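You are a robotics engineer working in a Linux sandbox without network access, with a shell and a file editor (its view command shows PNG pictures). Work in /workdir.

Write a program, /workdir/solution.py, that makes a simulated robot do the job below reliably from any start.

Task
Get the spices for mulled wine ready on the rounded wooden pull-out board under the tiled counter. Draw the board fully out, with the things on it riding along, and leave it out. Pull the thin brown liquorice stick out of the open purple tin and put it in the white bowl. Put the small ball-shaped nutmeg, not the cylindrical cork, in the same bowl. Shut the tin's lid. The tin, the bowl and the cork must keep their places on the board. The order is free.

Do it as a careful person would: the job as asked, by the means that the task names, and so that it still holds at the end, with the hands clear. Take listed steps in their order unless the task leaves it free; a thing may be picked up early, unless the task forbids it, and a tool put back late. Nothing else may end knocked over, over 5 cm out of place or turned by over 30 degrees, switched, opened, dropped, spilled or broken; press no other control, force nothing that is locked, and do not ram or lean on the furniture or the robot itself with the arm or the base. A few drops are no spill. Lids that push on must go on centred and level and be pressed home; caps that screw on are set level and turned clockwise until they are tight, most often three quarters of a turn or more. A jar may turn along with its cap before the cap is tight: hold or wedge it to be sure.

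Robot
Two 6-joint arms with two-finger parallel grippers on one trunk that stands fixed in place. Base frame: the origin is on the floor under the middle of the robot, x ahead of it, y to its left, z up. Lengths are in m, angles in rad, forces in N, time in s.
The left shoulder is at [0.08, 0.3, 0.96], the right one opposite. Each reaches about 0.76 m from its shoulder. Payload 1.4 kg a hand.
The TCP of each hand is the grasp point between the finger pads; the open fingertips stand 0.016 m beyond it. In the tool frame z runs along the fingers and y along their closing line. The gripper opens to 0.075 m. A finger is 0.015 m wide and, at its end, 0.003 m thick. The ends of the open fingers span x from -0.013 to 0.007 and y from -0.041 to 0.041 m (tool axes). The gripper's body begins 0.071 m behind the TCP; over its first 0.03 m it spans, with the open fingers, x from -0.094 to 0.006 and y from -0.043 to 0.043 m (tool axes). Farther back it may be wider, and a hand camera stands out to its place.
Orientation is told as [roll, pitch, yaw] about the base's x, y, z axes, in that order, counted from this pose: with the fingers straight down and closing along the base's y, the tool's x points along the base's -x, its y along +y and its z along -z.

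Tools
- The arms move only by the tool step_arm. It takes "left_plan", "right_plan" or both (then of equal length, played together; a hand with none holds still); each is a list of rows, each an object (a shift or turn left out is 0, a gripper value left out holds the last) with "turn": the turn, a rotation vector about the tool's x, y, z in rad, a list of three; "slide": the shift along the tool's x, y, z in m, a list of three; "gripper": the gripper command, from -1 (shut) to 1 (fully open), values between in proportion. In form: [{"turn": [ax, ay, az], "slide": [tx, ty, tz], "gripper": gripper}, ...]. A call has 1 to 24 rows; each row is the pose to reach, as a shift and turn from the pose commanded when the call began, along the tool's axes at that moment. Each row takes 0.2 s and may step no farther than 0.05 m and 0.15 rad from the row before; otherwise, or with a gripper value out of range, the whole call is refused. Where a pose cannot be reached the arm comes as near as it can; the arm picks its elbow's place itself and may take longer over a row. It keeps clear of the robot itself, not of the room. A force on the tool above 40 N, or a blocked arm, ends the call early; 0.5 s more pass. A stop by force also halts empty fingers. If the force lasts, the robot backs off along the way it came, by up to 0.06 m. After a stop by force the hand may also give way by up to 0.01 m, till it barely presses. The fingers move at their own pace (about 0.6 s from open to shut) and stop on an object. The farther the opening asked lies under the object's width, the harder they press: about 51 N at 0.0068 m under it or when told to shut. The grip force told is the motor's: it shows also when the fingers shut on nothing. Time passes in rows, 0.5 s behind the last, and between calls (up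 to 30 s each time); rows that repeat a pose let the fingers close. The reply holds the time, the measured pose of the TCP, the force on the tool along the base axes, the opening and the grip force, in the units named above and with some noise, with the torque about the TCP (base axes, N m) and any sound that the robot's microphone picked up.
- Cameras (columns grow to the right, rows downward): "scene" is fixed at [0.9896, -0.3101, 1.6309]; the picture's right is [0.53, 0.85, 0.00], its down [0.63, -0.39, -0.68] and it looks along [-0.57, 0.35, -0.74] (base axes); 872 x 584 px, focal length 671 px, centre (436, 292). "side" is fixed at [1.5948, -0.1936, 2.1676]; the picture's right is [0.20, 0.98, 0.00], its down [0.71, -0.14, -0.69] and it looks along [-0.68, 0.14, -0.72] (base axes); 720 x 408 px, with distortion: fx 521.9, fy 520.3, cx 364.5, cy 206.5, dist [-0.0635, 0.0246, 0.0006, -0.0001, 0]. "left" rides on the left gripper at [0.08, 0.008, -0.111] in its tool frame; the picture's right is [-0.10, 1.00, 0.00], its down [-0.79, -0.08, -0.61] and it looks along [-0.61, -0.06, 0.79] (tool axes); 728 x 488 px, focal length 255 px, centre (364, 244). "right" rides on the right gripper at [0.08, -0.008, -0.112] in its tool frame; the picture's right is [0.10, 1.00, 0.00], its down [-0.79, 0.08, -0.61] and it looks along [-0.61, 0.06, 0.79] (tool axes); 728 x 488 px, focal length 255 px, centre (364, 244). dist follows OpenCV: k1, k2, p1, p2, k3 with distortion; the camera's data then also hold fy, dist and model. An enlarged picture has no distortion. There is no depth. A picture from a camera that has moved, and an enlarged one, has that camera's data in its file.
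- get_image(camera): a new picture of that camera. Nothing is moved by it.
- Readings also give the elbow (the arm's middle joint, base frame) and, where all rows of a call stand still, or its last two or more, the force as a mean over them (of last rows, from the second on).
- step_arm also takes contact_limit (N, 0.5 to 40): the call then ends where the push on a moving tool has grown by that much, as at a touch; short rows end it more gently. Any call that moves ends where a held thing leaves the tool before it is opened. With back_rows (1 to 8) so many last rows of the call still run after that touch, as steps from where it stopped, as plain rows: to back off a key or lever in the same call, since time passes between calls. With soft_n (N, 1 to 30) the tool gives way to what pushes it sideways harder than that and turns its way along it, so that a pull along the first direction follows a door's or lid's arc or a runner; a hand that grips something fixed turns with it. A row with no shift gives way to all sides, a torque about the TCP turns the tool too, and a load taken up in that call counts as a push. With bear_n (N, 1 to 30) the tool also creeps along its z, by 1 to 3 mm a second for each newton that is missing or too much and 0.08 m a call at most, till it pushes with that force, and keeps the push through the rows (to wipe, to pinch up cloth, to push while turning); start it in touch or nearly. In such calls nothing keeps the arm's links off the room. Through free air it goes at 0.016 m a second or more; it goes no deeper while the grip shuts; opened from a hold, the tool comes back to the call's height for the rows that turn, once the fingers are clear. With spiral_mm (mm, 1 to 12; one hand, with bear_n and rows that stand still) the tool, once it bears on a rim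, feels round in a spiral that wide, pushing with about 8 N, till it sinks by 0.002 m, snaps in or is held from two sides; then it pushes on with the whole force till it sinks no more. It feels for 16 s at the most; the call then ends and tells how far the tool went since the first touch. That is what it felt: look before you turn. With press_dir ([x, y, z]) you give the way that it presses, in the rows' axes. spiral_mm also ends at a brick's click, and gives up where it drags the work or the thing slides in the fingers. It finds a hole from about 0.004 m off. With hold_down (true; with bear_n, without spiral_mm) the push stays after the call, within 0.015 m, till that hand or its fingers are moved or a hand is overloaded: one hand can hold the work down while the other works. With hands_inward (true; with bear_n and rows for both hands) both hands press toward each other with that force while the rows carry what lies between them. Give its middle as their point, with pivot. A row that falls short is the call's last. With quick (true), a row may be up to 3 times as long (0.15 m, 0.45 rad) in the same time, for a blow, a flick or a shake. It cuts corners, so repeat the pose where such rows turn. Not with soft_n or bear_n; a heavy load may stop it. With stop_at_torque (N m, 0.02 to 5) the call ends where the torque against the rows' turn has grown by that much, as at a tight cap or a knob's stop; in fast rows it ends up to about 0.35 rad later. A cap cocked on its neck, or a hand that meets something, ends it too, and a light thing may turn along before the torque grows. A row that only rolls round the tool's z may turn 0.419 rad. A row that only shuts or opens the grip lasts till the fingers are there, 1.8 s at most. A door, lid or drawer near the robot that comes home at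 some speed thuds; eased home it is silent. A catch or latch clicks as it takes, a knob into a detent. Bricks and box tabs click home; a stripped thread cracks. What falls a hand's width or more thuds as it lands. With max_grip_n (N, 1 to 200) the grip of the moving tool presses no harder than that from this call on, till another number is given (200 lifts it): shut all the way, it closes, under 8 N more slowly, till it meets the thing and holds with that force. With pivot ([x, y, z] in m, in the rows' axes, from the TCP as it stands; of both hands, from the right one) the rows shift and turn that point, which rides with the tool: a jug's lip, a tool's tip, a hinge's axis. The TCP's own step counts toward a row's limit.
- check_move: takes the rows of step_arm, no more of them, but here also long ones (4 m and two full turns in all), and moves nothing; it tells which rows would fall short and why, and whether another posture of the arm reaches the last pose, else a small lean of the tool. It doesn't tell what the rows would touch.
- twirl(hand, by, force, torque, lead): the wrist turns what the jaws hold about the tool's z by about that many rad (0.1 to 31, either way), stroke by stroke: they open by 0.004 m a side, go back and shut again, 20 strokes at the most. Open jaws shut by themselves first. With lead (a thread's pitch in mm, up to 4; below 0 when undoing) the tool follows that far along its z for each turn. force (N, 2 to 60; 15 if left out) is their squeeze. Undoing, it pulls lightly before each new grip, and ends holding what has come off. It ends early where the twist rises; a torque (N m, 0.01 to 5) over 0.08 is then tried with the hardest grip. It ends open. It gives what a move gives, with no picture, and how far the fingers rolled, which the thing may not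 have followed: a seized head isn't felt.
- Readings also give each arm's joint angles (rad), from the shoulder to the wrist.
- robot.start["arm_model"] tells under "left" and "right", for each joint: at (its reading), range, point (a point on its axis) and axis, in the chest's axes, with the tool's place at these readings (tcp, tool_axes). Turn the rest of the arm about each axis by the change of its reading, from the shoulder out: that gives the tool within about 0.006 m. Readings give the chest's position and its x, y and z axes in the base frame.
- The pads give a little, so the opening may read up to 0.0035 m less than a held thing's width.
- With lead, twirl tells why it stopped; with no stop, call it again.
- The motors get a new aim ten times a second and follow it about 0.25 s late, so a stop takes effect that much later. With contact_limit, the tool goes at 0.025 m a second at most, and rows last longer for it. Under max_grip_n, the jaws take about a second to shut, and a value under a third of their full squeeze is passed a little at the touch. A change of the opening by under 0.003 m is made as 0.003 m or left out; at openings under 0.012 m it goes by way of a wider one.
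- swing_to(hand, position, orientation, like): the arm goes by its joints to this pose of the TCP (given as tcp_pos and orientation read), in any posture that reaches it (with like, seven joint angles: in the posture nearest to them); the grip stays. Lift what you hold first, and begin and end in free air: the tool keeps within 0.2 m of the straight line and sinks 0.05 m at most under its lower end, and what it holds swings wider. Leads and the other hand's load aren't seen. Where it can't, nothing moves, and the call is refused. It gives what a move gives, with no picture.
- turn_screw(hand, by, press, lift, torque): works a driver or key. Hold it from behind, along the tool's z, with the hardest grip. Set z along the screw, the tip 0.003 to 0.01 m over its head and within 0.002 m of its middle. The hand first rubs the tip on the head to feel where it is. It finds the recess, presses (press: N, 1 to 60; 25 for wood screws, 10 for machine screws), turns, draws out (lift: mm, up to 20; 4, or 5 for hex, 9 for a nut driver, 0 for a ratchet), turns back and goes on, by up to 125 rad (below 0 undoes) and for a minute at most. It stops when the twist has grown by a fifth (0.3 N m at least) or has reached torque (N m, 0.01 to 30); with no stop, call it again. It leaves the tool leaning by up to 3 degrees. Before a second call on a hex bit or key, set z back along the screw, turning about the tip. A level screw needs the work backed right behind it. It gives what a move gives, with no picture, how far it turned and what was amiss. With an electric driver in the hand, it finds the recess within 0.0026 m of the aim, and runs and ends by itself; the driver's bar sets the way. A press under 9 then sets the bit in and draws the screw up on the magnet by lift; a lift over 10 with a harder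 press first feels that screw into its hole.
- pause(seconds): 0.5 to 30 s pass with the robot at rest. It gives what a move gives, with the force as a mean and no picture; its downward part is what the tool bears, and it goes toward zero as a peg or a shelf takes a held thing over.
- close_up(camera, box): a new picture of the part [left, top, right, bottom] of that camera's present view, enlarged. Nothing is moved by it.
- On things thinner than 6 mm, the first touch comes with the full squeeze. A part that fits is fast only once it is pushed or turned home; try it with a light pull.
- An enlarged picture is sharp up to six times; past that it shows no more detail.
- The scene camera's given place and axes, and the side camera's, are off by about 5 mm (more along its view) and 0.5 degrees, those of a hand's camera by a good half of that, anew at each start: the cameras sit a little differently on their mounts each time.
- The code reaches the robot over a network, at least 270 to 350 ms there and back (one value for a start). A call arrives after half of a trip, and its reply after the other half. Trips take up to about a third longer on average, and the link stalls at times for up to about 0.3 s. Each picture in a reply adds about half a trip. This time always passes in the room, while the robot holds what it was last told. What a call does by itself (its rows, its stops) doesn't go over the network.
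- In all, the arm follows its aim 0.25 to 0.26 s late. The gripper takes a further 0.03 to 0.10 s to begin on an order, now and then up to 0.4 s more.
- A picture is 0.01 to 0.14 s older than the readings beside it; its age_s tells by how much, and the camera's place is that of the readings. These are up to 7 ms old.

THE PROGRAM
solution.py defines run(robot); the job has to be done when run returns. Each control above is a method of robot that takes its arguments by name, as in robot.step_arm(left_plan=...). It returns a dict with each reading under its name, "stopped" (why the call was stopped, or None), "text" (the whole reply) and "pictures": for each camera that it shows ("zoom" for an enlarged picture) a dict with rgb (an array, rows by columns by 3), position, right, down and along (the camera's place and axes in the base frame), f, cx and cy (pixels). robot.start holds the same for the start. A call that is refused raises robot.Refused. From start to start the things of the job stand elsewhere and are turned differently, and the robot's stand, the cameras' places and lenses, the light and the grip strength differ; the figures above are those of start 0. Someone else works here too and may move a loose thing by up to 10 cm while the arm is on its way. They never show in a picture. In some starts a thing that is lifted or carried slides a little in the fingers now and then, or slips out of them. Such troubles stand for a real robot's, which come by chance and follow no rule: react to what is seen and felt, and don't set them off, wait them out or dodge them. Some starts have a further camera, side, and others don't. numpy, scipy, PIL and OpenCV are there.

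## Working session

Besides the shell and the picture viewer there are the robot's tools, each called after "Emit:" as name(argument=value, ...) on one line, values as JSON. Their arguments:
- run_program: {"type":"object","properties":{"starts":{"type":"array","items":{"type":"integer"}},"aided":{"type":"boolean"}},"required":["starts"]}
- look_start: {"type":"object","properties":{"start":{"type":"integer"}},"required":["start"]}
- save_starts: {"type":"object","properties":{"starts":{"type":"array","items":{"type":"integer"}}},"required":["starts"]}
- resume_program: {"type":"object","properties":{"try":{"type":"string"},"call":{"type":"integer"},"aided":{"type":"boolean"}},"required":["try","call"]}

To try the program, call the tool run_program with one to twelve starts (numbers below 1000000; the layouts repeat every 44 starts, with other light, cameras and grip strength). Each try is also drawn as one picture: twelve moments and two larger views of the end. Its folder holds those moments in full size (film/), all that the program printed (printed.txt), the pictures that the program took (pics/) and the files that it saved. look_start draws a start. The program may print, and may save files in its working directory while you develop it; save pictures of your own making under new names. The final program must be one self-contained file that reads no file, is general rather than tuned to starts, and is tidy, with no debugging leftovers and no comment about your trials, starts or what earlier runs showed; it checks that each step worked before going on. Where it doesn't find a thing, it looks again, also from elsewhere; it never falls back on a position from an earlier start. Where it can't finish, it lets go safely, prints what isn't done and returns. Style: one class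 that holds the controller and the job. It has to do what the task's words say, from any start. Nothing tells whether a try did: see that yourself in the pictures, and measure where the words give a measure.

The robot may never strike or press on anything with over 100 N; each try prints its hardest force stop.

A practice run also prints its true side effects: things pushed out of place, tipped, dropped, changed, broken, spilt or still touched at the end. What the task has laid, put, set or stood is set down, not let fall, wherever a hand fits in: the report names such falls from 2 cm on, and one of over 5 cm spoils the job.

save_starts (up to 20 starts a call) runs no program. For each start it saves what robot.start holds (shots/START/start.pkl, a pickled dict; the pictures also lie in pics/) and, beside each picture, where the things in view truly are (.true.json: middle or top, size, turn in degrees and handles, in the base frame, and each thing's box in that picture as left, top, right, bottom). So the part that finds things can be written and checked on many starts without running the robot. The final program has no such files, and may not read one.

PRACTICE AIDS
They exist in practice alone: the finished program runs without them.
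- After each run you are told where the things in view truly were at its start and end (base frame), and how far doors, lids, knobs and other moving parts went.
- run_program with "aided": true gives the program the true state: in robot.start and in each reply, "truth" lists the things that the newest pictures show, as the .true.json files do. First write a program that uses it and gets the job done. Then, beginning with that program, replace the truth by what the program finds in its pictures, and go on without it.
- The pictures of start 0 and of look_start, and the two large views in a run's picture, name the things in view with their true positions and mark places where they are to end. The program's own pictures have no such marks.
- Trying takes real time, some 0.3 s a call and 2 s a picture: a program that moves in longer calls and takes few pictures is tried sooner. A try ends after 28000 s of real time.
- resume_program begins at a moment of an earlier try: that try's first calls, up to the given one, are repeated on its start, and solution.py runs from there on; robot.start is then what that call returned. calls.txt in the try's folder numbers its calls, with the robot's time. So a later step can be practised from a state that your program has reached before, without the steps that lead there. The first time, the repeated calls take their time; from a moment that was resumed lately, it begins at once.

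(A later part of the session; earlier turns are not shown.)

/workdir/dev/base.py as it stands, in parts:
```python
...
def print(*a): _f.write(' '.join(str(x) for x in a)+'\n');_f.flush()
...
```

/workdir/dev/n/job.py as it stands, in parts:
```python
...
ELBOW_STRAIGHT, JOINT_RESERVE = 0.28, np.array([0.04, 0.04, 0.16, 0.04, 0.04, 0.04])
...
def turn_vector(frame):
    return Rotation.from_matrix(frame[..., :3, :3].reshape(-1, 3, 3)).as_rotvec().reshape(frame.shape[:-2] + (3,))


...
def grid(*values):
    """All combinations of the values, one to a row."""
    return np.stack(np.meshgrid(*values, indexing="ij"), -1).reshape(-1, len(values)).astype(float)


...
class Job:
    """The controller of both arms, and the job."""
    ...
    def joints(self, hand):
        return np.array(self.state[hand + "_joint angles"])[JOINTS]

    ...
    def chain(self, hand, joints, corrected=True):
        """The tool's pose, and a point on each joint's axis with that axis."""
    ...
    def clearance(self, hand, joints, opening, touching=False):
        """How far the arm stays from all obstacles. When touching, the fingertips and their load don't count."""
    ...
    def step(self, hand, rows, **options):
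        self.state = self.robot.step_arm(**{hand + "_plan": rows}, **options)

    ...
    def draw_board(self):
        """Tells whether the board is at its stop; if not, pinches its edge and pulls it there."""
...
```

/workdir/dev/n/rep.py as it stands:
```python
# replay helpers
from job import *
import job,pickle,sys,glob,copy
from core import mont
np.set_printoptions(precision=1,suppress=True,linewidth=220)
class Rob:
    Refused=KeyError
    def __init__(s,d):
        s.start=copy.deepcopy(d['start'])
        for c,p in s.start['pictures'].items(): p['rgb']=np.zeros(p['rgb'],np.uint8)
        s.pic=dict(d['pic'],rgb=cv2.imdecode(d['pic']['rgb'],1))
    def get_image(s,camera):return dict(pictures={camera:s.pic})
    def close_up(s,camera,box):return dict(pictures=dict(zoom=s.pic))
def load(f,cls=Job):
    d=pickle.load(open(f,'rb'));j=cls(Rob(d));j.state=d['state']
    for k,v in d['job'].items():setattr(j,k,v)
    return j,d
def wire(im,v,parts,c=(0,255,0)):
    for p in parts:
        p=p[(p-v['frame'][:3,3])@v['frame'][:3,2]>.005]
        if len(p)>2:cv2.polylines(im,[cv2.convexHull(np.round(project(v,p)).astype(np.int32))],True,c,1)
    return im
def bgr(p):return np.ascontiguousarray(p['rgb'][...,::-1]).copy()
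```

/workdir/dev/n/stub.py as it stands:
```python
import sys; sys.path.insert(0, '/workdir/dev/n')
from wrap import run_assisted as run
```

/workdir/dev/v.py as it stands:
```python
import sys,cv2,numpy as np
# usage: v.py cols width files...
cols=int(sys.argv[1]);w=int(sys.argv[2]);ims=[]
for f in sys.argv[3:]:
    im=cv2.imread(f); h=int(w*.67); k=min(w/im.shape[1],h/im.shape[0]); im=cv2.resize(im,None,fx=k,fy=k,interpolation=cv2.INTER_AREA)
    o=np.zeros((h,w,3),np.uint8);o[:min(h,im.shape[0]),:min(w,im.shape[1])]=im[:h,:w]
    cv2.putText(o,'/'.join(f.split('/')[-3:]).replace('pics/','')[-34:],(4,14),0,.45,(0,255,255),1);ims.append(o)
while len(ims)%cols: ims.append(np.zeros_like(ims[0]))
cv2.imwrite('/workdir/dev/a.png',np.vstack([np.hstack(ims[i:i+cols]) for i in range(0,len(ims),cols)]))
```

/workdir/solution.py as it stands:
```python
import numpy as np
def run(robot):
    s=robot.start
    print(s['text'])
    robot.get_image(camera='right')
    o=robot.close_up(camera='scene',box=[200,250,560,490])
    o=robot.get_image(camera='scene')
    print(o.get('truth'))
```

Emit:
resume_program(try="016_start3", call=15, aided=true)

```text
start 3: the program ran to its end; ended at 29 s after 3 calls; force stops 0; side effects: pull board is still touched; picture: runs/017_start3/film.png
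truly, at the start (base frame, m): pull-out board middle [0.905, 0.179, 0.786], slid to 0.05 (shut 0.0, open 0.2); liquorice root middle [0.704, 0.138, 0.809], turned -45.0 degrees; soup bowl middle [0.77, -0.084, 0.83], turned 51.0 degrees; nutmeg middle [0.646, 0.064, 0.809], turned -57.0 degrees; sweet tin lid middle [0.652, 0.087, 0.918], turned to 110.0 degrees (shut 0.0, open 110.0); sweet tin middle [0.707, 0.141, 0.832], turned 135.0 degrees
truly, at the end (base frame, m): pull-out board middle [0.924, 0.198, 0.786], slid to 0.0232 (shut 0.0, open 0.2); liquorice root middle [0.722, 0.157, 0.809], turned -45.0 degrees; soup bowl middle [0.789, -0.065, 0.83], turned 50.0 degrees; nutmeg middle [0.665, 0.083, 0.809], turned -57.0 degrees; sweet tin lid middle [0.671, 0.105, 0.918], turned to 110.0 degrees (shut 0.0, open 110.0); sweet tin middle [0.726, 0.16, 0.832], turned 135.0 degrees; cork middle [0.917, -0.002, 0.821], turned -45.0 degrees
truly, parts that move: pull-out board slides from 0 (shut) to 200 (open) mm: 50 at the start, 23.2 to 50 on the way, 23.2 at the end; sweet tin lid turns from 0 (shut) to 110 (open) degrees: 110 at the start, 110 to 110 on the way, 110 at the end
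time_s: 27.0
left_tcp_pos: [0.2849, 0.4376, 0.9818]
left_orientation: [0.004, -0.252, 0.552]
left_force: [1.5, 0.3, 0.5]
left_torque: [0.02, -0.04, 0.09]
left_gripper_width: 0.0749
left_grasp_force: 0.0
left_joint angles: [-0.548, -0.098, 0.0, 1.897, 1.089, 1.576, 0.005]
left_elbow: [0.0551, 0.2971, 1.2229]
right_tcp_pos: [0.6453, -0.0919, 0.8185]
right_orientation: [1.602, -0.012, -0.337]
right_force: [-12.2, -7.8, 6.5]
right_torque: [-0.19, 0.13, 0.15]
right_gripper_width: 0.0749
right_grasp_force: 0.1
right_joint angles: [0.065, 1.656, 0.0, 0.693, -0.859, 0.401, 1.632]
right_elbow: [0.3419, -0.2821, 0.9369]
right joints allow a turn about the tool's z of: [0.349, -3.665]
chest position: [-0.0001, -0.0001, 0.96]
chest axes: [[1.0, 0.0, 0.0002], [0.0, 1.0, 0.0001], [-0.0002, -0.0001, 1.0]]
[{'name': 'pull-out board', 'centre': [0.924, 0.198, 0.786], 'handles': [[0.654, -0.072, 0.786]], 'moves': 'slides', 'axis': [-0.71, -0.71, 0.0], 'now': 0.0233, 'shut_open': [0.0, 0.2]}, {'name': 'liquorice root', 'centre': [0.722, 0.157, 0.809], 'size': [0.085, 0.01, 0.01], 'yaw': -45.0, 'tilt': 0, 'foot_top_z': [0.804, 0.814]}, {'name': 'soup bowl', 'centre': [0.789, -0.065, 0.83], 'size': [0.15, 0.143, 0.061], 'yaw': 50.0, 'tilt': 0, 'foot_top_z': [0.8, 0.861]}, {'name': 'nutmeg', 'centre': [0.665, 0.083, 0.809], 'size': [0.026, 0.02, 0.019], 'yaw': -57.0, 'tilt': 14, 'foot_top_z': [0.797, 0.822]}, {'name': 'sweet tin lid', 'centre': [0.671, 0.105, 0.918], 'handles': [[0.657, 0.091, 0.975]], 'moves': 'turns', 'axis': [0.71, -0.71, 0.0], 'pivot': [0.686, 0.121, 0.866], 'now': 110.0, 'shut_open': [0.0, 110.0]}, {'name': 'sweet tin', 'centre': [0.726, 0.16, 0.832], 'size': [0.14, 0.11, 0.064], 'yaw': 135.0, 'tilt': 0, 'foot_top_z': [0.8, 0.864]}, {'name': 'cork', 'centre': [0.917, -0.002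, 0.821], 'size': [0.023, 0.023, 0.042], 'yaw': -45.0, 'tilt': 0, 'foot_top_z': [0.8, 0.842]}]
```

```bash
cd /workdir; cat runs/017_start3/printed.txt | head -40; ls runs/017_start3/pics; python3 dev/v.py 2 728 runs/017_start3/pics/*_right.png runs/017_start3/pics/*_zoom.png
```

```text
time_s: 27.0
left_tcp_pos: [0.2849, 0.4376, 0.9818]
left_orientation: [0.004, -0.252, 0.552]
left_force: [1.5, 0.3, 0.5]
left_torque: [0.02, -0.04, 0.09]
left_gripper_width: 0.0749
left_grasp_force: 0.0
left_joint angles: [-0.548, -0.098, 0.0, 1.897, 1.089, 1.576, 0.005]
left_elbow: [0.0551, 0.2971, 1.2229]
right_tcp_pos: [0.6453, -0.0919, 0.8185]
right_orientation: [1.602, -0.012, -0.337]
right_force: [-12.2, -7.8, 6.5]
right_torque: [-0.19, 0.13, 0.15]
right_gripper_width: 0.0749
right_grasp_force: 0.1
right_joint angles: [0.065, 1.656, 0.0, 0.693, -0.859, 0.401, 1.632]
right_elbow: [0.3419, -0.2821, 0.9369]
right joints allow a turn about the tool's z of: [0.349, -3.665]
chest position: [-0.0001, -0.0001, 0.96]
chest axes: [[1.0, 0.0, 0.0002], [0.0, 1.0, 0.0001], [-0.0002, -0.0001, 1.0]]
[{'name': 'pull-out board', 'centre': [0.924, 0.198, 0.786], 'handles': [[0.654, -0.072, 0.786]], 'moves': 'slides', 'axis': [-0.71, -0.71, 0.0], 'now': 0.0233, 'shut_open': [0.0, 0.2]}, {'name': 'liquorice root', 'centre': [0.722, 0.157, 0.809], 'size': [0.085, 0.01, 0.01], 'yaw': -45.0, 'tilt': 0, 'foot_top_z': [0.804, 0.814]}, {'name': 'soup bowl', 'centre': [0.789, -0.065, 0.83], 'size': [0.15, 0.143, 0.061], 'yaw': 50.0, 'tilt': 0, 'foot_top_z': [0.8, 0.861]}, {'name': 'nutmeg', 'centre': [0.665, 0.083, 0.809], 'size': [0.026, 0.02, 0.019], 'yaw': -57.0, 'tilt': 14, 'foot_top_z': [0.797, 0.822]}, {'name': 'sweet tin lid', 'centre': [0.671, 0.105, 0.918], 'handles': [[0.657, 0.091, 0.975]], 'moves':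 'turns', 'axis': [0.71, -0.71, 0.0], 'pivot': [0.686, 0.121, 0.866], 'now': 110.0, 'shut_open': [0.0, 110.0]}, {'name': 'sweet tin', 'centre': [0.726, 0.16, 0.832], 'size': [0.14, 0.11, 0.064], 'yaw': 135.0, 'tilt': 0, 'foot_top_z': [0.8, 0.864]}, {'name': 'cork', 'centre': [0.917, -0.002, 0.821], 'size': [0.023, 0.023, 0.042], 'yaw': -45.0, 'tilt': 0, 'foot_top_z': [0.8, 0.842]}]
021_right.json
021_right.png
022_zoom.json
022_zoom.png
023_scene.json
023_scene.png
```

View /workdir/dev/a.png

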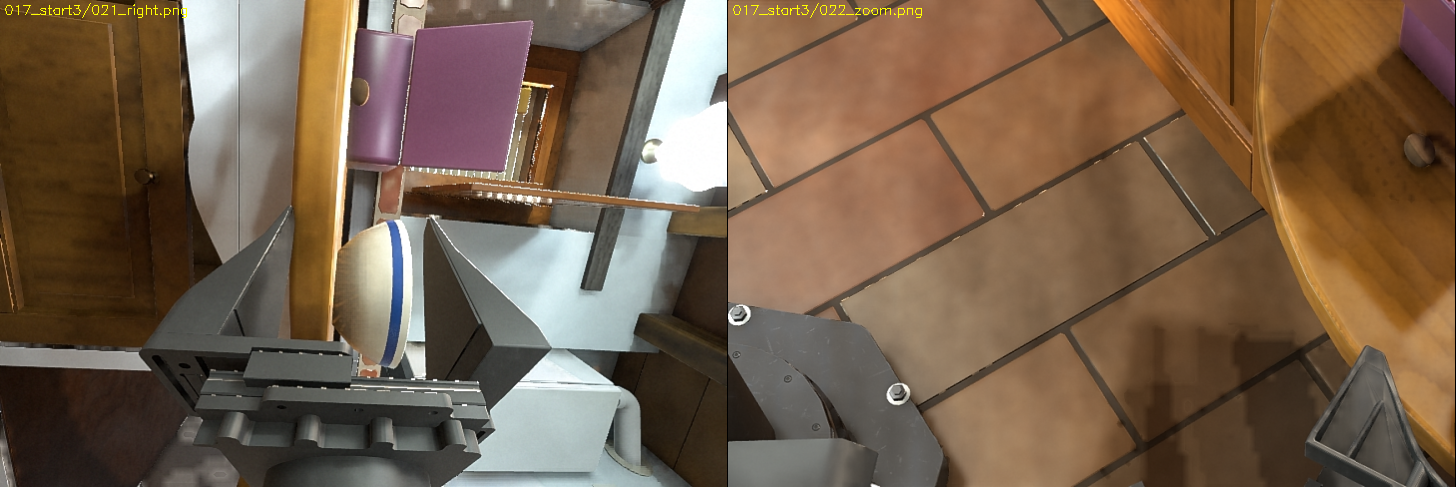

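```bash
cd /workdir; cp dev/n/stub.py solution.py; cd dev/n; cat ed.py; cat > t10.py <<'E'
from t2 import *
import job
class B(J):
    def approach(s,hand,tool): raise StopIteration
    def calibrate(s,h):pass
    def choose(s,hand,routes,bonus,*a):
        r=Job.choose(s,hand,routes,bonus,*a);s.r=r;s.routes=routes;s.bonus=bonus;return r
G=grid(range(-30, 61, 5), range(-30, 31, 10), (0, 6, 12), (-90, 90))
for res in (0.04,0.4,0.55):
  job.JOINT_RESERVE[4]=res;print('reserve',res)
  for n in range(32):
    j=B(n)
    try:j.draw_board()
    except StopIteration:
        m,k,q=j.r;print(n,G[k],'gap %.0f'%(1e3*j.clearance('right',q,.075).min()),'j5 %.2f j4 %.2f elbow %.2f'%(q[:,4].min(),np.abs(q[:,3]).max(),q[:,2].min()))
    except RuntimeError as e:print(n,e)
E
OMP_NUM_THREADS=1 OPENBLAS_NUM_THREADS=1 python3 t10.py
```

```text
import re
def sub(s,a,b,n=1):
    assert s.count(a)>=1,a
    return s.replace(a,b)
def meth(s,name,new):
    """replace a method (or remove it) by name"""
    a=re.search(r'(    @staticmethod\n)?    def %s\('%name,s).start()
    m=re.compile(r'\n\n(    (def |@|# )|\ndef )').search(s,s.index('def '+name+'(',a))
    return s[:a]+new.strip('\n')+s[m.start():] if new else s[:a]+s[m.start()+2:]
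reserve 0.04
0 [ 0. 20.  6. 90.] gap 20 j5 0.26 j4 1.48 elbow 1.63
1 [ 35. -20.   6. -90.] gap 17 j5 0.36 j4 1.08 elbow 0.55
2 [ 30. -10.   0.  90.] gap 23 j5 0.16 j4 1.36 elbow 0.57
3 [ 5. 10.  0. 90.] gap 22 j5 0.26 j4 1.49 elbow 0.74
4 [ 0. 20.  6. 90.] gap 20 j5 0.19 j4 1.22 elbow 1.46
5 [ 30. -20.   0.  90.] gap 24 j5 0.19 j4 1.39 elbow 0.95
6 [ 5. 10.  6. 90.] gap 19 j5 0.24 j4 1.29 elbow 1.45
7 [-5.  0. 12. 90.] gap 17 j5 0.74 j4 1.47 elbow 1.52
8 [ 0. 20.  6. 90.] gap 20 j5 0.26 j4 1.48 elbow 1.63
9 [ 25. -10.   0.  90.] gap 23 j5 0.19 j4 1.34 elbow 0.60
10 [ 30. -30.   0.  90.] gap 23 j5 0.33 j4 1.33 elbow 0.82
11 [ 35. -20.   0.  90.] gap 24 j5 0.15 j4 1.42 elbow 0.94
12 [ 25. -10.   0.  90.] gap 24 j5 0.19 j4 1.34 elbow 0.61
13 [ 5. 10.  6. 90.] gap 20 j5 0.24 j4 1.29 elbow 1.45
14 [ 30. -30.   0.  90.] gap 21 j5 0.46 j4 1.42 elbow 0.87
15 [ 30. -10.   0.  90.] gap 23 j5 0.16 j4 1.36 elbow 0.56
16 [ 30. -10.   0.  90.] gap 24 j5 0.16 j4 1.36 elbow 0.56
17 [ 30. -10.   0. -90.] gap 24 j5 0.24 j4 1.42 elbow 0.65
18 [ 5.  0.  0. 90.] gap 21 j5 0.14 j4 1.39 elbow 1.00
19 [ 40. -20.   0. -90.] gap 23 j5 0.16 j4 1.34 elbow 0.46
20 [10. 10.  6. 90.] gap 20 j5 0.20 j4 1.26 elbow 1.45
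21 [ 5. 10.  6. 90.] gap 20 j5 0.35 j4 1.27 elbow 1.16
22 [ 35. -20.   0. -90.] gap 24 j5 0.11 j4 1.40 elbow 0.96
23 [ 5. 10.  0. 90.] gap 19 j5 0.26 j4 1.49 elbow 0.74
24 [ 30. -30.   0.  90.] gap 23 j5 0.46 j4 1.42 elbow 0.87
25 [ 20. -10.   0.  90.] gap 24 j5 0.37 j4 1.41 elbow 0.58
26 [ 0. 20.  6. 90.] gap 18 j5 0.29 j4 1.24 elbow 1.17
27 [ 5.  0.  6. 90.] gap 20 j5 0.35 j4 1.34 elbow 1.41
28 [ 30. -10.   0.  90.] gap 23 j5 0.16 j4 1.36 elbow 0.57
29 [ 5. 10.  6. 90.] gap 20 j5 0.24 j4 1.29 elbow 1.45
30 [ 20. -10.   0.  90.] gap 23 j5 0.37 j4 1.41 elbow 0.57
31 [ 5. 10.  0. 90.] gap 23 j5 0.26 j4 1.49 elbow 0.74
reserve 0.4
0 [ 35. -30.   6.  90.] gap 16 j5 0.44 j4 1.19 elbow 0.95
1 [ 35. -30.   0. -90.] gap 14 j5 0.56 j4 1.45 elbow 0.69
2 [ 30. -30.   6.  90.] gap 20 j5 0.53 j4 1.36 elbow 1.26
3 [ 5.  0.  6. 90.] gap 19 j5 0.46 j4 1.31 elbow 1.13
4 [ 0.  0. 12. 90.] gap 19 j5 0.56 j4 1.49 elbow 1.79
5 [ 25. -30.   6.  90.] gap 20 j5 0.45 j4 1.40 elbow 1.50
6 [ 5.  0. 12. 90.] gap 19 j5 0.45 j4 1.25 elbow 1.64
7 [-5.  0. 12. 90.] gap 17 j5 0.74 j4 1.47 elbow 1.52
8 [ 5.  0. 12. 90.] gap 19 j5 0.52 j4 1.47 elbow 1.80
9 [ 30. -30.   0.  90.] gap 24 j5 0.46 j4 1.42 elbow 0.87
10 [ 25. -30.  12.  90.] gap 16 j5 0.46 j4 0.95 elbow 1.28
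11 [ 30. -30.  12.  90.] gap 16 j5 0.46 j4 1.14 elbow 1.54
12 [ 30. -30.   0.  90.] gap 24 j5 0.46 j4 1.42 elbow 0.87
13 [ 5.  0. 12. 90.] gap 19 j5 0.45 j4 1.25 elbow 1.64
14 [ 30. -30.   0.  90.] gap 21 j5 0.46 j4 1.42 elbow 0.87
15 [ 30. -30.   6.  90.] gap 20 j5 0.53 j4 1.36 elbow 1.26
16 [ 30. -30.   6.  90.] gap 20 j5 0.53 j4 1.36 elbow 1.26
17 [ 25. -30.   0.  90.] gap 21 j5 0.66 j4 1.46 elbow 0.83
18 [  5. -20.   6.  90.] gap 17 j5 0.51 j4 1.36 elbow 1.47
19 [ 0.  0. 12. 90.] gap 19 j5 0.56 j4 1.49 elbow 1.79
20 [ 5.  0. 12. 90.] gap 19 j5 0.52 j4 1.47 elbow 1.80
21 [ 5.  0. 12. 90.] gap 19 j5 0.56 j4 1.23 elbow 1.38
22 [-5.  0. 12. 90.] gap 19 j5 0.47 j4 1.49 elbow 1.96
23 [ 0.  0. 12. 90.] gap 19 j5 0.61 j4 1.26 elbow 1.37
24 [ 30. -30.   0.  90.] gap 23 j5 0.46 j4 1.42 elbow 0.87
25 [ 25. -30.   0.  90.] gap 24 j5 0.66 j4 1.46 elbow 0.83
26 [ 0.  0. 12. 90.] gap 19 j5 0.69 j4 1.46 elbow 1.54
27 [ 0.  0. 12. 90.] gap 19 j5 0.50 j4 1.26 elbow 1.62
28 [ 30. -30.   6.  90.] gap 20 j5 0.53 j4 1.36 elbow 1.26
29 [ 5.  0. 12. 90.] gap 19 j5 0.45 j4 1.25 elbow 1.64
30 [ 25. -30.   0.  90.] gap 23 j5 0.66 j4 1.46 elbow 0.83
31 [ 5.  0.  6. 90.] gap 20 j5 0.46 j4 1.31 elbow 1.13
reserve 0.55
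0 the board's edge is out of reach
1 [ 0.  0. 12. 90.] gap 18 j5 0.69 j4 1.46 elbow 1.55
2 [ 25. -30.  12.  90.] gap 16 j5 0.65 j4 1.31 elbow 1.51
3 [  5. -10.   6.  90.] gap 17 j5 0.65 j4 1.50 elbow 1.31
4 [  5. -10.  12.  90.] gap 15 j5 0.62 j4 1.49 elbow 1.77
5 [ 25. -30.  12. -90.] gap 11 j5 0.60 j4 1.49 elbow 1.81
6 [  5. -10.  12.  90.] gap 18 j5 0.62 j4 1.49 elbow 1.77
7 [-5.  0. 12. 90.] gap 17 j5 0.74 j4 1.47 elbow 1.52
8 the board's edge is out of reach
9 [ 20. -30.  12.  90.] gap 16 j5 0.68 j4 1.30 elbow 1.51
10 the board's edge is out of reach
11 the board's edge is out of reach
12 [ 20. -30.  12.  90.] gap 16 j5 0.68 j4 1.30 elbow 1.51
13 [  5. -10.  12.  90.] gap 18 j5 0.62 j4 1.49 elbow 1.77
14 [ 25. -30.  12.  90.] gap 9 j5 0.59 j4 1.13 elbow 1.29
15 [ 25. -30.  12.  90.] gap 16 j5 0.65 j4 1.31 elbow 1.51
16 [ 15. -20.  12.  90.] gap 16 j5 0.66 j4 1.49 elbow 1.74
17 [ 25. -30.   0.  90.] gap 21 j5 0.66 j4 1.46 elbow 0.83
18 [  0. -20.  12.  90.] gap 16 j5 0.64 j4 1.30 elbow 1.68
19 [  5. -10.  12.  90.] gap 3 j5 0.62 j4 1.49 elbow 1.77
20 [ 15. -20.  12.  90.] gap 13 j5 0.66 j4 1.49 elbow 1.74
21 [ 0.  0. 12. 90.] gap 19 j5 0.69 j4 1.46 elbow 1.54
22 the board's edge is out of reach
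23 [ 0.  0. 12. 90.] gap 19 j5 0.61 j4 1.26 elbow 1.37
24 [ 25. -30.  12.  90.] gap 16 j5 0.59 j4 1.13 elbow 1.30
25 [ 25. -30.   0.  90.] gap 24 j5 0.66 j4 1.46 elbow 0.83
26 [ 0.  0. 12. 90.] gap 19 j5 0.69 j4 1.46 elbow 1.54
27 [  5. -20.  12.  90.] gap 16 j5 0.76 j4 1.49 elbow 1.71
28 [ 15. -20.  12.  90.] gap 16 j5 0.66 j4 1.49 elbow 1.74
29 [  5. -10.  12.  90.] gap 18 j5 0.62 j4 1.49 elbow 1.77
30 [ 25. -30.   0.  90.] gap 23 j5 0.66 j4 1.46 elbow 0.83
31 [  5.   0.  12. -90.] gap 19 j5 0.60 j4 1.40 elbow 1.56
```

```bash
cd /workdir/dev/n; cat > q2.py <<'E'
from rep import *
np.set_printoptions(precision=2,suppress=True,linewidth=220)
def jac(j,h,q):
    t,p,a=j.chain(h,q,False);return np.concatenate([np.cross(a,t[...,None,:3,3]-p),a],-1)
for r in sorted(glob.glob('/workdir/runs/016_*')):
    taus=[]
    for f in sorted(glob.glob(r+'/v*.pkl')):
        j,d=load(f);h='right';q=j.joints(h);S=jac(j,h,q)
        W=np.r_[j.state[h+'_force'],j.state[h+'_torque']];tau=S@W;taus.append(tau)
        amp=np.linalg.inv(S)[:3]
        if r.endswith('t11') and 6<=int(f[-7:-4])<=14 or q[4]<.5:print(f[-20:],q,'F',W[:3],'tau',tau,'amp',norm(amp,axis=0),'smin %.3f'%np.linalg.svd(S)[1][-1])
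    print(r[-8:],np.abs(taus).max(0))
E
python3 q2.py
```

```text
016_start11/v006.pkl [ 0.49  0.55  0.96  0.94  1.22 -0.46] F [3.8 2.7 3.3] tau [ 0.13 -1.15 -1.74 -1.31  0.01 -0.15] amp [ 2.25  5.78 11.08  6.11  1.45  1.84] smin 0.071
016_start11/v007.pkl [-0.3   1.5   0.8  -0.78  0.27  1.28] F [10.3 -3.3 -5.2] tau [-1.92  1.85  0.26  0.37  1.83 -0.32] amp [ 1.72  7.15 14.06  7.48  1.72  0.32] smin 0.057
016_start11/v008.pkl [-0.26  1.71  0.72 -0.95  0.22  1.61] F [10.9 -2.8 -6.4] tau [-1.91  1.48  0.23  0.56  1.87 -0.27] amp [ 1.78  8.23 16.35  8.63  1.78  0.72] smin 0.049
016_start11/v009.pkl [-0.51  1.45  1.39 -1.53  0.04  1.76] F [-4.   4.9  6. ] tau [ 1.94 -1.53  0.23 -0.26 -0.52  0.33] amp [ 2.07  5.63  8.38 13.02  1.99 12.87] smin 0.025
016_start11/v010.pkl [-0.51  1.45  1.39 -1.53  0.04  1.76] F [-4.   4.9  6. ] tau [ 1.94 -1.53  0.23 -0.26 -0.52  0.33] amp [ 2.07  5.63  8.38 13.02  1.99 12.87] smin 0.025
016_start11/v011.pkl [-0.4   1.44  1.36 -1.54  0.09  1.78] F [-2.2  3.1  3. ] tau [ 1.43 -0.84  0.06 -0.21 -0.27  0.13] amp [2.04 4.72 7.73 8.05 1.94 7.19] smin 0.050
016_start11/v012.pkl [-0.55 -0.09  1.9   1.09  1.57 -0.  ] F [ 4.5 -3.   3.3] tau [-0.05 -0.66 -2.16 -1.32 -0.03  0.01] amp [3.75 3.8  5.25 3.98 0.87 3.65] smin 0.151
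016_start11/v013.pkl [0.66 0.66 0.97 1.11 1.58 0.03] F [-4.8 -4.  -1.1] tau [-0.13  0.41  1.54  1.56 -0.02  0.03] amp [ 2.18  5.67 10.83  5.93  0.86  2.01] smin 0.073
016_start11/v014.pkl [ 0.65  0.92  0.77  1.4   1.33 -1.74] F [3.6 0.5 1.4] tau [-0.86 -0.82 -1.03 -0.78  0.25 -0.14] amp [ 2.07  7.5  14.81  7.88  0.1   2.12] smin 0.053
_start11 [1.94 1.93 3.69 3.16 1.87 0.33]
016_start12/v006.pkl [-0.47  1.36  1.64 -1.4   0.15  1.51] F [-0.9  0.3  2.8] tau [ 0.03 -0.92 -0.14 -0.1  -0.11  0.18] amp [2.24 3.84 6.01 4.05 2.24 0.45] smin 0.097
_start12 [0.61 2.01 3.4  3.26 0.29 0.37]
016_start13/v006.pkl [-0.37  1.02  2.17 -1.09  0.24  1.11] F [ 2.3  1.9 -4.5] tau [ 0.58  1.21 -0.    0.14  0.69 -0.2 ] amp [2.8  4.24 4.73 8.42 2.42 5.88] smin 0.078
_start13 [1.43 2.35 3.3  3.08 0.69 0.37]
016_start14/v007.pkl [-0.41  1.39  1.48 -1.54  0.04 -1.38] F [-1.6  1.8  0.3] tau [ 0.86  0.18  0.36 -0.08 -0.36 -0.02] amp [ 2.11  5.36  7.67 12.98  2.04 12.52] smin 0.024
_start14 [0.86 1.77 3.41 3.14 0.36 0.58]
/016_start3/v006.pkl [-0.    1.46  1.26 -1.17  0.4   1.6 ] F [ 8.5  0.7 -6.7] tau [-1.11  2.17  0.16  0.79  1.45 -0.2 ] amp [1.95 4.45 7.96 4.66 1.95 0.12] smin 0.101
/016_start3/v007.pkl [-0.    1.46  1.26 -1.17  0.4   1.6 ] F [ 8.5  0.7 -6.7] tau [-1.11  2.17  0.16  0.79  1.45 -0.2 ] amp [1.95 4.45 7.96 4.66 1.95 0.12] smin 0.101
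/016_start3/v008.pkl [-0.3   1.13  1.97 -1.22  0.29  1.29] F [ 3.   0.4 -5.1] tau [-0.02  1.53  0.01  0.31  0.77 -0.19] amp [2.5  3.88 5.1  4.99 2.38 2.58] smin 0.122
6_start3 [1.11 2.92 4.1  3.62 1.45 0.34]
/016_start4/v006.pkl [-0.34  0.98  2.2  -0.75  0.16  0.81] F [ 3.6  1.  -4.7] tau [ 0.1   0.83 -0.65 -0.13  1.02 -0.2 ] amp [ 2.95  4.56  5.19 18.37  1.94 13.78] smin 0.039
6_start4 [0.69 2.9  3.51 2.81 1.02 0.41]
/016_start6/v008.pkl [-0.38  1.07  2.26 -1.25  0.22  1.16] F [ 1.5  2.  -3.6] tau [ 0.6   0.92  0.    0.11  0.46 -0.19] amp [3.02 4.55 4.58 9.59 2.65 6.84] smin 0.069
6_start6 [0.74 2.12 3.88 3.24 0.46 0.4 ]
/016_start8/v007.pkl [-0.33  1.07  2.32 -1.33  0.22  1.1 ] F [ 0.3  1.8 -4.4] tau [ 0.54  1.3   0.31  0.25  0.39 -0.19] amp [3.18 4.74 4.5  9.74 2.81 6.9 ] smin 0.068
6_start8 [0.66 1.77 3.55 3.15 0.39 0.38]
```

```bash
cd /workdir; sed -n 12,34p runs/016_start11/calls.txt; cat > solution.py <<'E'
import numpy as np
def show(tag,o):
    print(tag,o['stopped'] and o['stopped'][:30],o['right_tcp_pos'],o['right_orientation'],'F',o['right_force'],o['right_torque'],o['right_joint angles'])
def run(robot):
    s=robot.start
    show('start',s)
    robot.get_image(camera='right')
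    robot.get_image(camera='scene')
    robot.get_image(camera='side')
    for k in range(2): show('hold',robot.step_arm(right_plan=[{'slide':[0,0,0]}]))
    show('grip',robot.step_arm(right_plan=[{'gripper':1}],max_grip_n=200))
    for d in ([0,0,.01],[0,0,.01],[0,0,-.01],[0,0,-.01],[0,.01,0],[0,-.01,0],[0,-.01,0],[0,.01,0],[.01,0,0],[-.01,0,0],[-.01,0,0],[.01,0,0]):
        o=robot.step_arm(right_plan=[{'slide':d}]);show(d,o)
        if o['stopped']:print(o['text'])
E
```

```text
12 19.0 s step_arm
13 19.4 s get_image
14 20.9 s step_arm
15 25.7 s step_arm
16 27.0 s step_arm
17 28.9 s step_arm
18 29.2 s close_up
19 31.4 s step_arm
20 32.9 s step_arm
21 34.1 s step_arm
22 35.5 s step_arm
23 36.7 s step_arm
24 38.6 s step_arm
25 39.0 s close_up
26 41.3 s step_arm
27 42.6 s step_arm
28 44.2 s step_arm
29 45.8 s step_arm
30 47.1 s step_arm
31 49.2 s step_arm
32 50.6 s step_arm
33 51.9 s step_arm
34 53.2 s step_arm
```

Emit:
resume_program(try="016_start11", call=21)

```text
start 11: the program ran to its end; ended at 53 s after 18 calls; force stops 5, the hardest at 40 N; side effects: none; picture: runs/018_start11/film.png
truly, at the start (base frame, m): pull-out board middle [0.763, 0.179, 0.786], slid to 0.05 (shut 0.0, open 0.2); liquorice root middle [0.566, 0.091, 0.809], turned -45.0 degrees; soup bowl middle [0.605, -0.068, 0.83], turned -45.0 degrees; nutmeg middle [0.476, 0.043, 0.809], turned 128.0 degrees; sweet tin lid middle [0.515, 0.04, 0.918], turned to 110.0 degrees (shut 0.0, open 110.0); sweet tin middle [0.57, 0.095, 0.832], turned 135.0 degrees; cork middle [0.761, -0.068, 0.821], turned -45.0 degrees
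truly, at the end (base frame, m): pull-out board middle [0.763, 0.179, 0.786], slid to 0.05 (shut 0.0, open 0.2); liquorice root middle [0.566, 0.091, 0.809], turned -45.0 degrees; soup bowl middle [0.605, -0.068, 0.83], turned -45.0 degrees; nutmeg middle [0.476, 0.043, 0.809], turned 128.0 degrees; sweet tin lid middle [0.515, 0.04, 0.918], turned to 110.0 degrees (shut 0.0, open 110.0); cork middle [0.761, -0.068, 0.821], turned -45.0 degrees; sweet tin middle [0.57, 0.095, 0.832], turned 135.0 degrees; spark button middle [0.156, 0.841, 0.916], slid to -0.0 (shut 0.0, open 0.004)
truly, parts that move: pull-out board slides from 0 (shut) to 200 (open) mm: 50 at the start, 50 to 50 on the way, 50 at the end; sweet tin lid turns from 0 (shut) to 110 (open) degrees: 110 at the start, 110 to 110 on the way, 110 at the end; spark button slides from 0 (shut) to 4 (open) mm: -0 at the start, -0 to -0 on the way, -0 at the end
6, -3.2] [0.0, 0.07, -0.02] [-0.173, 1.803, 0.0, 0.555, -0.749, 0.314, 1.58]
[0, 0, -0.01] None [0.6556, -0.2408, 0.7746] [1.569, 0.014, -0.491] F [11.5, -2.2, -7.1] [-0.02, 0.05, -0.05] [-0.192, 1.765, 0.0, 0.609, -0.794, 0.297, 1.578]
[0, 0.01, 0] None [0.6551, -0.2406, 0.7832] [1.568, 0.017, -0.49] F [11.5, -2.1, -6.6] [0.0, 0.08, 0.0] [-0.192, 1.712, 0.0, 0.681, -0.81, 0.298, 1.578]
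[0, -0.01, 0] None [0.6576, -0.2414, 0.7872] [1.578, -0.014, -0.49] F [-13.8, 3.1, 7.3] [-0.05, -0.16, -0.04] [-0.192, 1.728, 0.0, 0.642, -0.82, 0.297, 1.578]
[0, -0.01, 0] None [0.657, -0.2406, 0.7757] [1.578, -0.018, -0.489] F [-12.9, 2.5, 7.4] [-0.03, -0.12, -0.07] [-0.192, 1.787, 0.0, 0.564, -0.806, 0.297, 1.578]
[0, 0.01, 0] None [0.6524, -0.2401, 0.7647] [1.56, 0.04, -0.489] F [6.0, -1.8, -4.9] [-0.01, 0.03, -0.02] [-0.192, 1.782, 0.0, 0.604, -0.78, 0.297, 1.578]
[0.01, 0, 0] None [0.6446, -0.2374, 0.7696] [1.564, 0.033, -0.487] F [12.2, -1.8, -7.6] [-0.02, 0.07, 0.03] [-0.19, 1.703, 0.0, 0.763, -0.869, 0.298, 1.578]
[-0.01, 0, 0] None [0.6565, -0.2416, 0.7838] [1.576, -0.009, -0.489] F [-12.4, 3.1, 6.9] [-0.03, -0.12, -0.09] [-0.194, 1.733, 0.0, 0.641, -0.82, 0.297, 1.578]
[-0.01, 0, 0] None [0.6632, -0.2446, 0.7773] [1.569, 0.017, -0.487] F [-19.9, 3.9, 10.0] [0.05, -0.1, -0.05] [-0.195, 1.85, 0.0, 0.408, -0.679, 0.291, 1.58]
[0.01, 0, 0] stopped in row 1 (right hand): [0.6586, -0.2428, 0.7689] [1.553, 0.064, -0.487] F [-16.5, 2.5, 7.0] [0.0, 0.02, -0.02] [-0.195, 1.817, 0.0, 0.501, -0.686, 0.293, 1.576]
time_s: 53.3
left_tcp_pos: [0.2846, 0.4373, 0.9793]
left_orientation: [0.005, -0.243, 0.546]
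left_force: [-0.3, -0.1, 0.1]
left_torque: [0.01, 0.03, 0.01]
left_gripper_width: 0.0749
left_grasp_force: 0.1
left_joint angles: [-0.546, -0.091, 0.0, 1.901, 1.089, 1.576, 0.002]
left_elbow: [0.057, 0.2982, 1.2229]
right_tcp_pos: [0.6586, -0.2428, 0.7689]
right_orientation: [1.553, 0.064, -0.487]
right_force: [-16.5, 2.5, 7.0]
right_torque: [0.0, 0.02, -0.02]
right_gripper_width: 0.0749
right_grasp_force: 0.0
right_joint angles: [-0.195, 1.817, 0.0, 0.501, -0.686, 0.293, 1.576]
right_elbow: [0.331, -0.353, 0.8961]
right joints allow a turn about the tool's z of: [0.349, -3.665]
chest position: [0.0001, -0.0, 0.9599]
chest axes: [[1.0, 0.0, 0.0], [0.0, 1.0, 0.0], [0.0, 0.0, 1.0]]
stops so far: 5, the hardest at 40 N
stopped in row 1 (right hand): the force on the tool passed its limit at 40 N (the readings are from after the stop); the commanded pose is now the measured one
```

```bash
cd /workdir; head -17 runs/018_start11/printed.txt; cp dev/n/stub.py solution.py
```

```text
start None [0.662, -0.2349, 0.7899] [1.59, -0.049, -0.48] F [-10.9, 2.4, 5.9] [0.04, -0.08, 0.05] [-0.18, 1.782, 0.0, 0.525, -0.803, 0.3, 1.585]
hold None [0.663, -0.2347, 0.792] [1.592, -0.054, -0.48] F [-9.0, 0.5, 4.2] [-0.01, -0.07, 0.01] [-0.18, 1.782, 0.0, 0.518, -0.803, 0.3, 1.585]
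hold None [0.663, -0.2347, 0.7921] [1.592, -0.054, -0.48] F [-8.5, 0.6, 5.8] [-0.02, -0.06, 0.03] [-0.18, 1.782, 0.0, 0.518, -0.803, 0.3, 1.585]
grip None [0.6631, -0.2347, 0.7921] [1.592, -0.056, -0.48] F [-8.4, 2.1, 4.4] [0.0, -0.09, 0.0] [-0.18, 1.782, 0.0, 0.518, -0.803, 0.3, 1.585]
[0, 0, 0.01] stopped in row 1 (right hand): [0.6577, -0.2289, 0.7651] [1.564, 0.033, -0.485] F [2.0, 0.2, -3.3] [-0.03, 0.12, 0.02] [-0.171, 1.822, 0.0, 0.518, -0.745, 0.314, 1.581]
time_s: 40.5
left_tcp_pos: [0.2846, 0.4373, 0.9793]
left_orientation: [0.005, -0.243, 0.546]
left_force: [0.6, -0.7, -0.8]
left_torque: [0.02, 0.0, -0.03]
left_gripper_width: 0.0749
left_grasp_force: 0.1
left_joint angles: [-0.546, -0.091, 0.0, 1.901, 1.089, 1.576, 0.002]
left_elbow: [0.057, 0.2982, 1.2229]
right_tcp_pos: [0.6577, -0.2289, 0.7651]
right_orientation: [1.564, 0.033, -0.485]
right_force: [2.0, 0.2, -3.3]
```

```bash
cd /workdir; cat > solution.py <<'E'
import sys; sys.path.insert(0,'/workdir/dev/n')
from job import *
import pickle
np.set_printoptions(precision=2,suppress=True,linewidth=200)
def run(robot):
    d=pickle.load(open('/workdir/runs/016_start11/v007.pkl','rb'))
    class R:
        start=dict(robot.start,arm_model=d['start']['arm_model'],pictures={})
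        def step_arm(s,**a):return robot.step_arm(**a)
    j=Job(R());h='right';rng=np.random.default_rng(1)
    def go(q,per):
        a=j.joints(h);n=min(24,int(np.abs(q-a).max()/per)+1)
        t=j.chain(h,a+np.linspace(0,1,n+1)[:,None]*(q-a),False)[0];m=inv(t[0])@t[1:]
        j.step(h,[{'slide':x[:3,3].tolist(),'turn':turn_vector(x).tolist()} for x in m]);return j.state['stopped']
    q0=np.array([-.45,1.65,.55,-.8,.6,1.58])
    go(q0,.03)
    for name,q0 in (('level',q0),('down',np.array([-.45,1.05,.55,.5,1.57,0.]))):
      go(q0,.1);go(q0,.03)
      for e in (.45,.65):
        for per in (.1,.04,.02):
            st=0;F=[]
            for k in range(12):
                q=q0+rng.uniform(-1,1,6)*[.03,.08,.1,.1,.03,.05];q[2]+=e-.55+.05
                st+=bool(go(q,per));F.append(norm(j.state[h+'_force']))
            print(name,e,per,'stops',st,np.round(F))
E
```

```text
(no output)
```

Emit:
resume_program(try="016_start11", call=21)

```text
start 11: the program crashed; ended at 51 s after 12 calls; force stops 0; side effects: none; picture: runs/019_start11/film.png
truly, at the start (base frame, m): pull-out board middle [0.763, 0.179, 0.786], slid to 0.05 (shut 0.0, open 0.2); liquorice root middle [0.566, 0.091, 0.809], turned -45.0 degrees; soup bowl middle [0.605, -0.068, 0.83], turned -45.0 degrees; nutmeg middle [0.476, 0.043, 0.809], turned 128.0 degrees; sweet tin lid middle [0.515, 0.04, 0.918], turned to 110.0 degrees (shut 0.0, open 110.0); sweet tin middle [0.57, 0.095, 0.832], turned 135.0 degrees; cork middle [0.761, -0.068, 0.821], turned -45.0 degrees
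truly, at the end (base frame, m): pull-out board middle [0.763, 0.179, 0.786], slid to 0.05 (shut 0.0, open 0.2); liquorice root middle [0.566, 0.091, 0.809], turned -45.0 degrees; soup bowl middle [0.605, -0.068, 0.83], turned -45.0 degrees; nutmeg middle [0.476, 0.043, 0.809], turned 128.0 degrees; sweet tin lid middle [0.515, 0.04, 0.918], turned to 110.0 degrees (shut 0.0, open 110.0); cork middle [0.761, -0.068, 0.821], turned -45.0 degrees; spark button middle [0.156, 0.841, 0.916], slid to -0.0 (shut 0.0, open 0.004)
truly, parts that move: pull-out board slides from 0 (shut) to 200 (open) mm: 50 at the start, 50 to 50 on the way, 50 at the end; sweet tin lid turns from 0 (shut) to 110 (open) degrees: 110 at the start, 110 to 110 on the way, 110 at the end; spark button slides from 0 (shut) to 4 (open) mm: -0 at the start, -0 to -0 on the way, -0 at the end
Traceback (most recent call last):
  File "solution.py", line 24, in run
    st+=bool(go(q,per));F.append(norm(j.state[h+'_force']))
             ~~^^^^^^^
  File "solution.py", line 14, in go
    j.step(h,[{'slide':x[:3,3].tolist(),'turn':turn_vector(x).tolist()} for x in m]);return j.state['stopped']
    ~~~~~~^^^^^^^^^^^^^^^^^^^^^^^^^^^^^^^^^^^^^^^^^^^^^^^^^^^^^^^^^^^^^^^^^^^^^^^^^^
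  File "/workdir/dev/n/job.py", line 471, in step
    self.state = self.robot.step_arm(**{hand + "_plan": rows}, **options)
                 ~~~~~~~~~~~~~~~~~~~^^^^^^^^^^^^^^^^^^^^^^^^^^^^^^^^^^^^^
  File "solution.py", line 9, in step_arm
    def step_arm(s,**a):return robot.step_arm(**a)
                               ~~~~~~~~~~~~~~^^^^^
Refused: row 1 steps farther than a row can; nothing moved
```

```bash
cd /workdir; python3 - <<'E'
s=open('solution.py').read()
s=s.replace("n=min(24,int(np.abs(q-a).max()/per)+1)","e=inv(j.chain(h,a)[0])@j.chain(h,q)[0];n=min(24,int(max(np.abs(q-a).max()/per,norm(turn_vector(e))/.11,norm(e[:3,3])/.035))+1)")
open('solution.py','w').write(s)
E
```

```text
(no output)
```

Emit:
resume_program(try="016_start11", call=21)

```text
start 11: the program ran to its end; ended at 289 s after 149 calls; force stops 10, the hardest at 40 N; side effects: none; picture: runs/020_start11/film.png
truly, at the start (base frame, m): pull-out board middle [0.763, 0.179, 0.786], slid to 0.05 (shut 0.0, open 0.2); liquorice root middle [0.566, 0.091, 0.809], turned -45.0 degrees; soup bowl middle [0.605, -0.068, 0.83], turned -45.0 degrees; nutmeg middle [0.476, 0.043, 0.809], turned 128.0 degrees; sweet tin lid middle [0.515, 0.04, 0.918], turned to 110.0 degrees (shut 0.0, open 110.0); sweet tin middle [0.57, 0.095, 0.832], turned 135.0 degrees; cork middle [0.761, -0.068, 0.821], turned -45.0 degrees
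truly, at the end (base frame, m): pull-out board middle [0.763, 0.179, 0.786], slid to 0.05 (shut 0.0, open 0.2); liquorice root middle [0.566, 0.091, 0.809], turned -45.0 degrees; soup bowl middle [0.605, -0.068, 0.83], turned -45.0 degrees; nutmeg middle [0.476, 0.043, 0.809], turned 128.0 degrees; sweet tin lid middle [0.515, 0.04, 0.918], turned to 110.0 degrees (shut 0.0, open 110.0); spark button middle [0.156, 0.841, 0.916], slid to -0.0 (shut 0.0, open 0.004)
truly, parts that move: pull-out board slides from 0 (shut) to 200 (open) mm: 50 at the start, 50 to 50 on the way, 50 at the end; sweet tin lid turns from 0 (shut) to 110 (open) degrees: 110 at the start, 110 to 110 on the way, 110 at the end; spark button slides from 0 (shut) to 4 (open) mm: -0 at the start, -0 to -0 on the way, -0 at the end
level 0.45 0.1 stops 0 [26.  8. 28. 14.  4.  3. 12.  3.  3.  7. 16.  1.]
level 0.45 0.04 stops 1 [10.  8. 13. 12.  9. 14. 14. 15.  2. 14.  2. 20.]
level 0.45 0.02 stops 4 [ 2.  6.  6.  8. 14.  7. 35.  6. 12. 11. 10. 11.]
level 0.65 0.1 stops 0 [17. 15. 14.  4. 15. 14. 12.  5.  9. 10. 14. 15.]
level 0.65 0.04 stops 0 [10. 15. 15. 11. 12. 13. 15.  2.  3.  8.  3.  6.]
level 0.65 0.02 stops 0 [ 6.  7.  6.  4.  8.  4.  4.  1.  9. 16.  2.  0.]
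down 0.45 0.1 stops 2 [17. 25. 11.  4.  3.  1.  4. 14. 13. 16.  4.  7.]
down 0.45 0.04 stops 2 [ 2. 15. 12. 14.  4. 13.  1. 10.  8.  1. 13. 11.]
down 0.45 0.02 stops 1 [ 9.  4.  7. 12.  6. 14. 11. 15.  9.  3.  7.  2.]
down 0.65 0.1 stops 0 [11. 15.  2. 16.  7.  8.  3.  8. 12.  4.  5.  8.]
down 0.65 0.04 stops 0 [ 5.  3. 10. 17.  4. 11.  5. 13.  8.  1.  7.  2.]
down 0.65 0.02 stops 0 [ 9. 13.  5.  6.  7. 15.  4. 15. 13.  4. 12. 12.]
```

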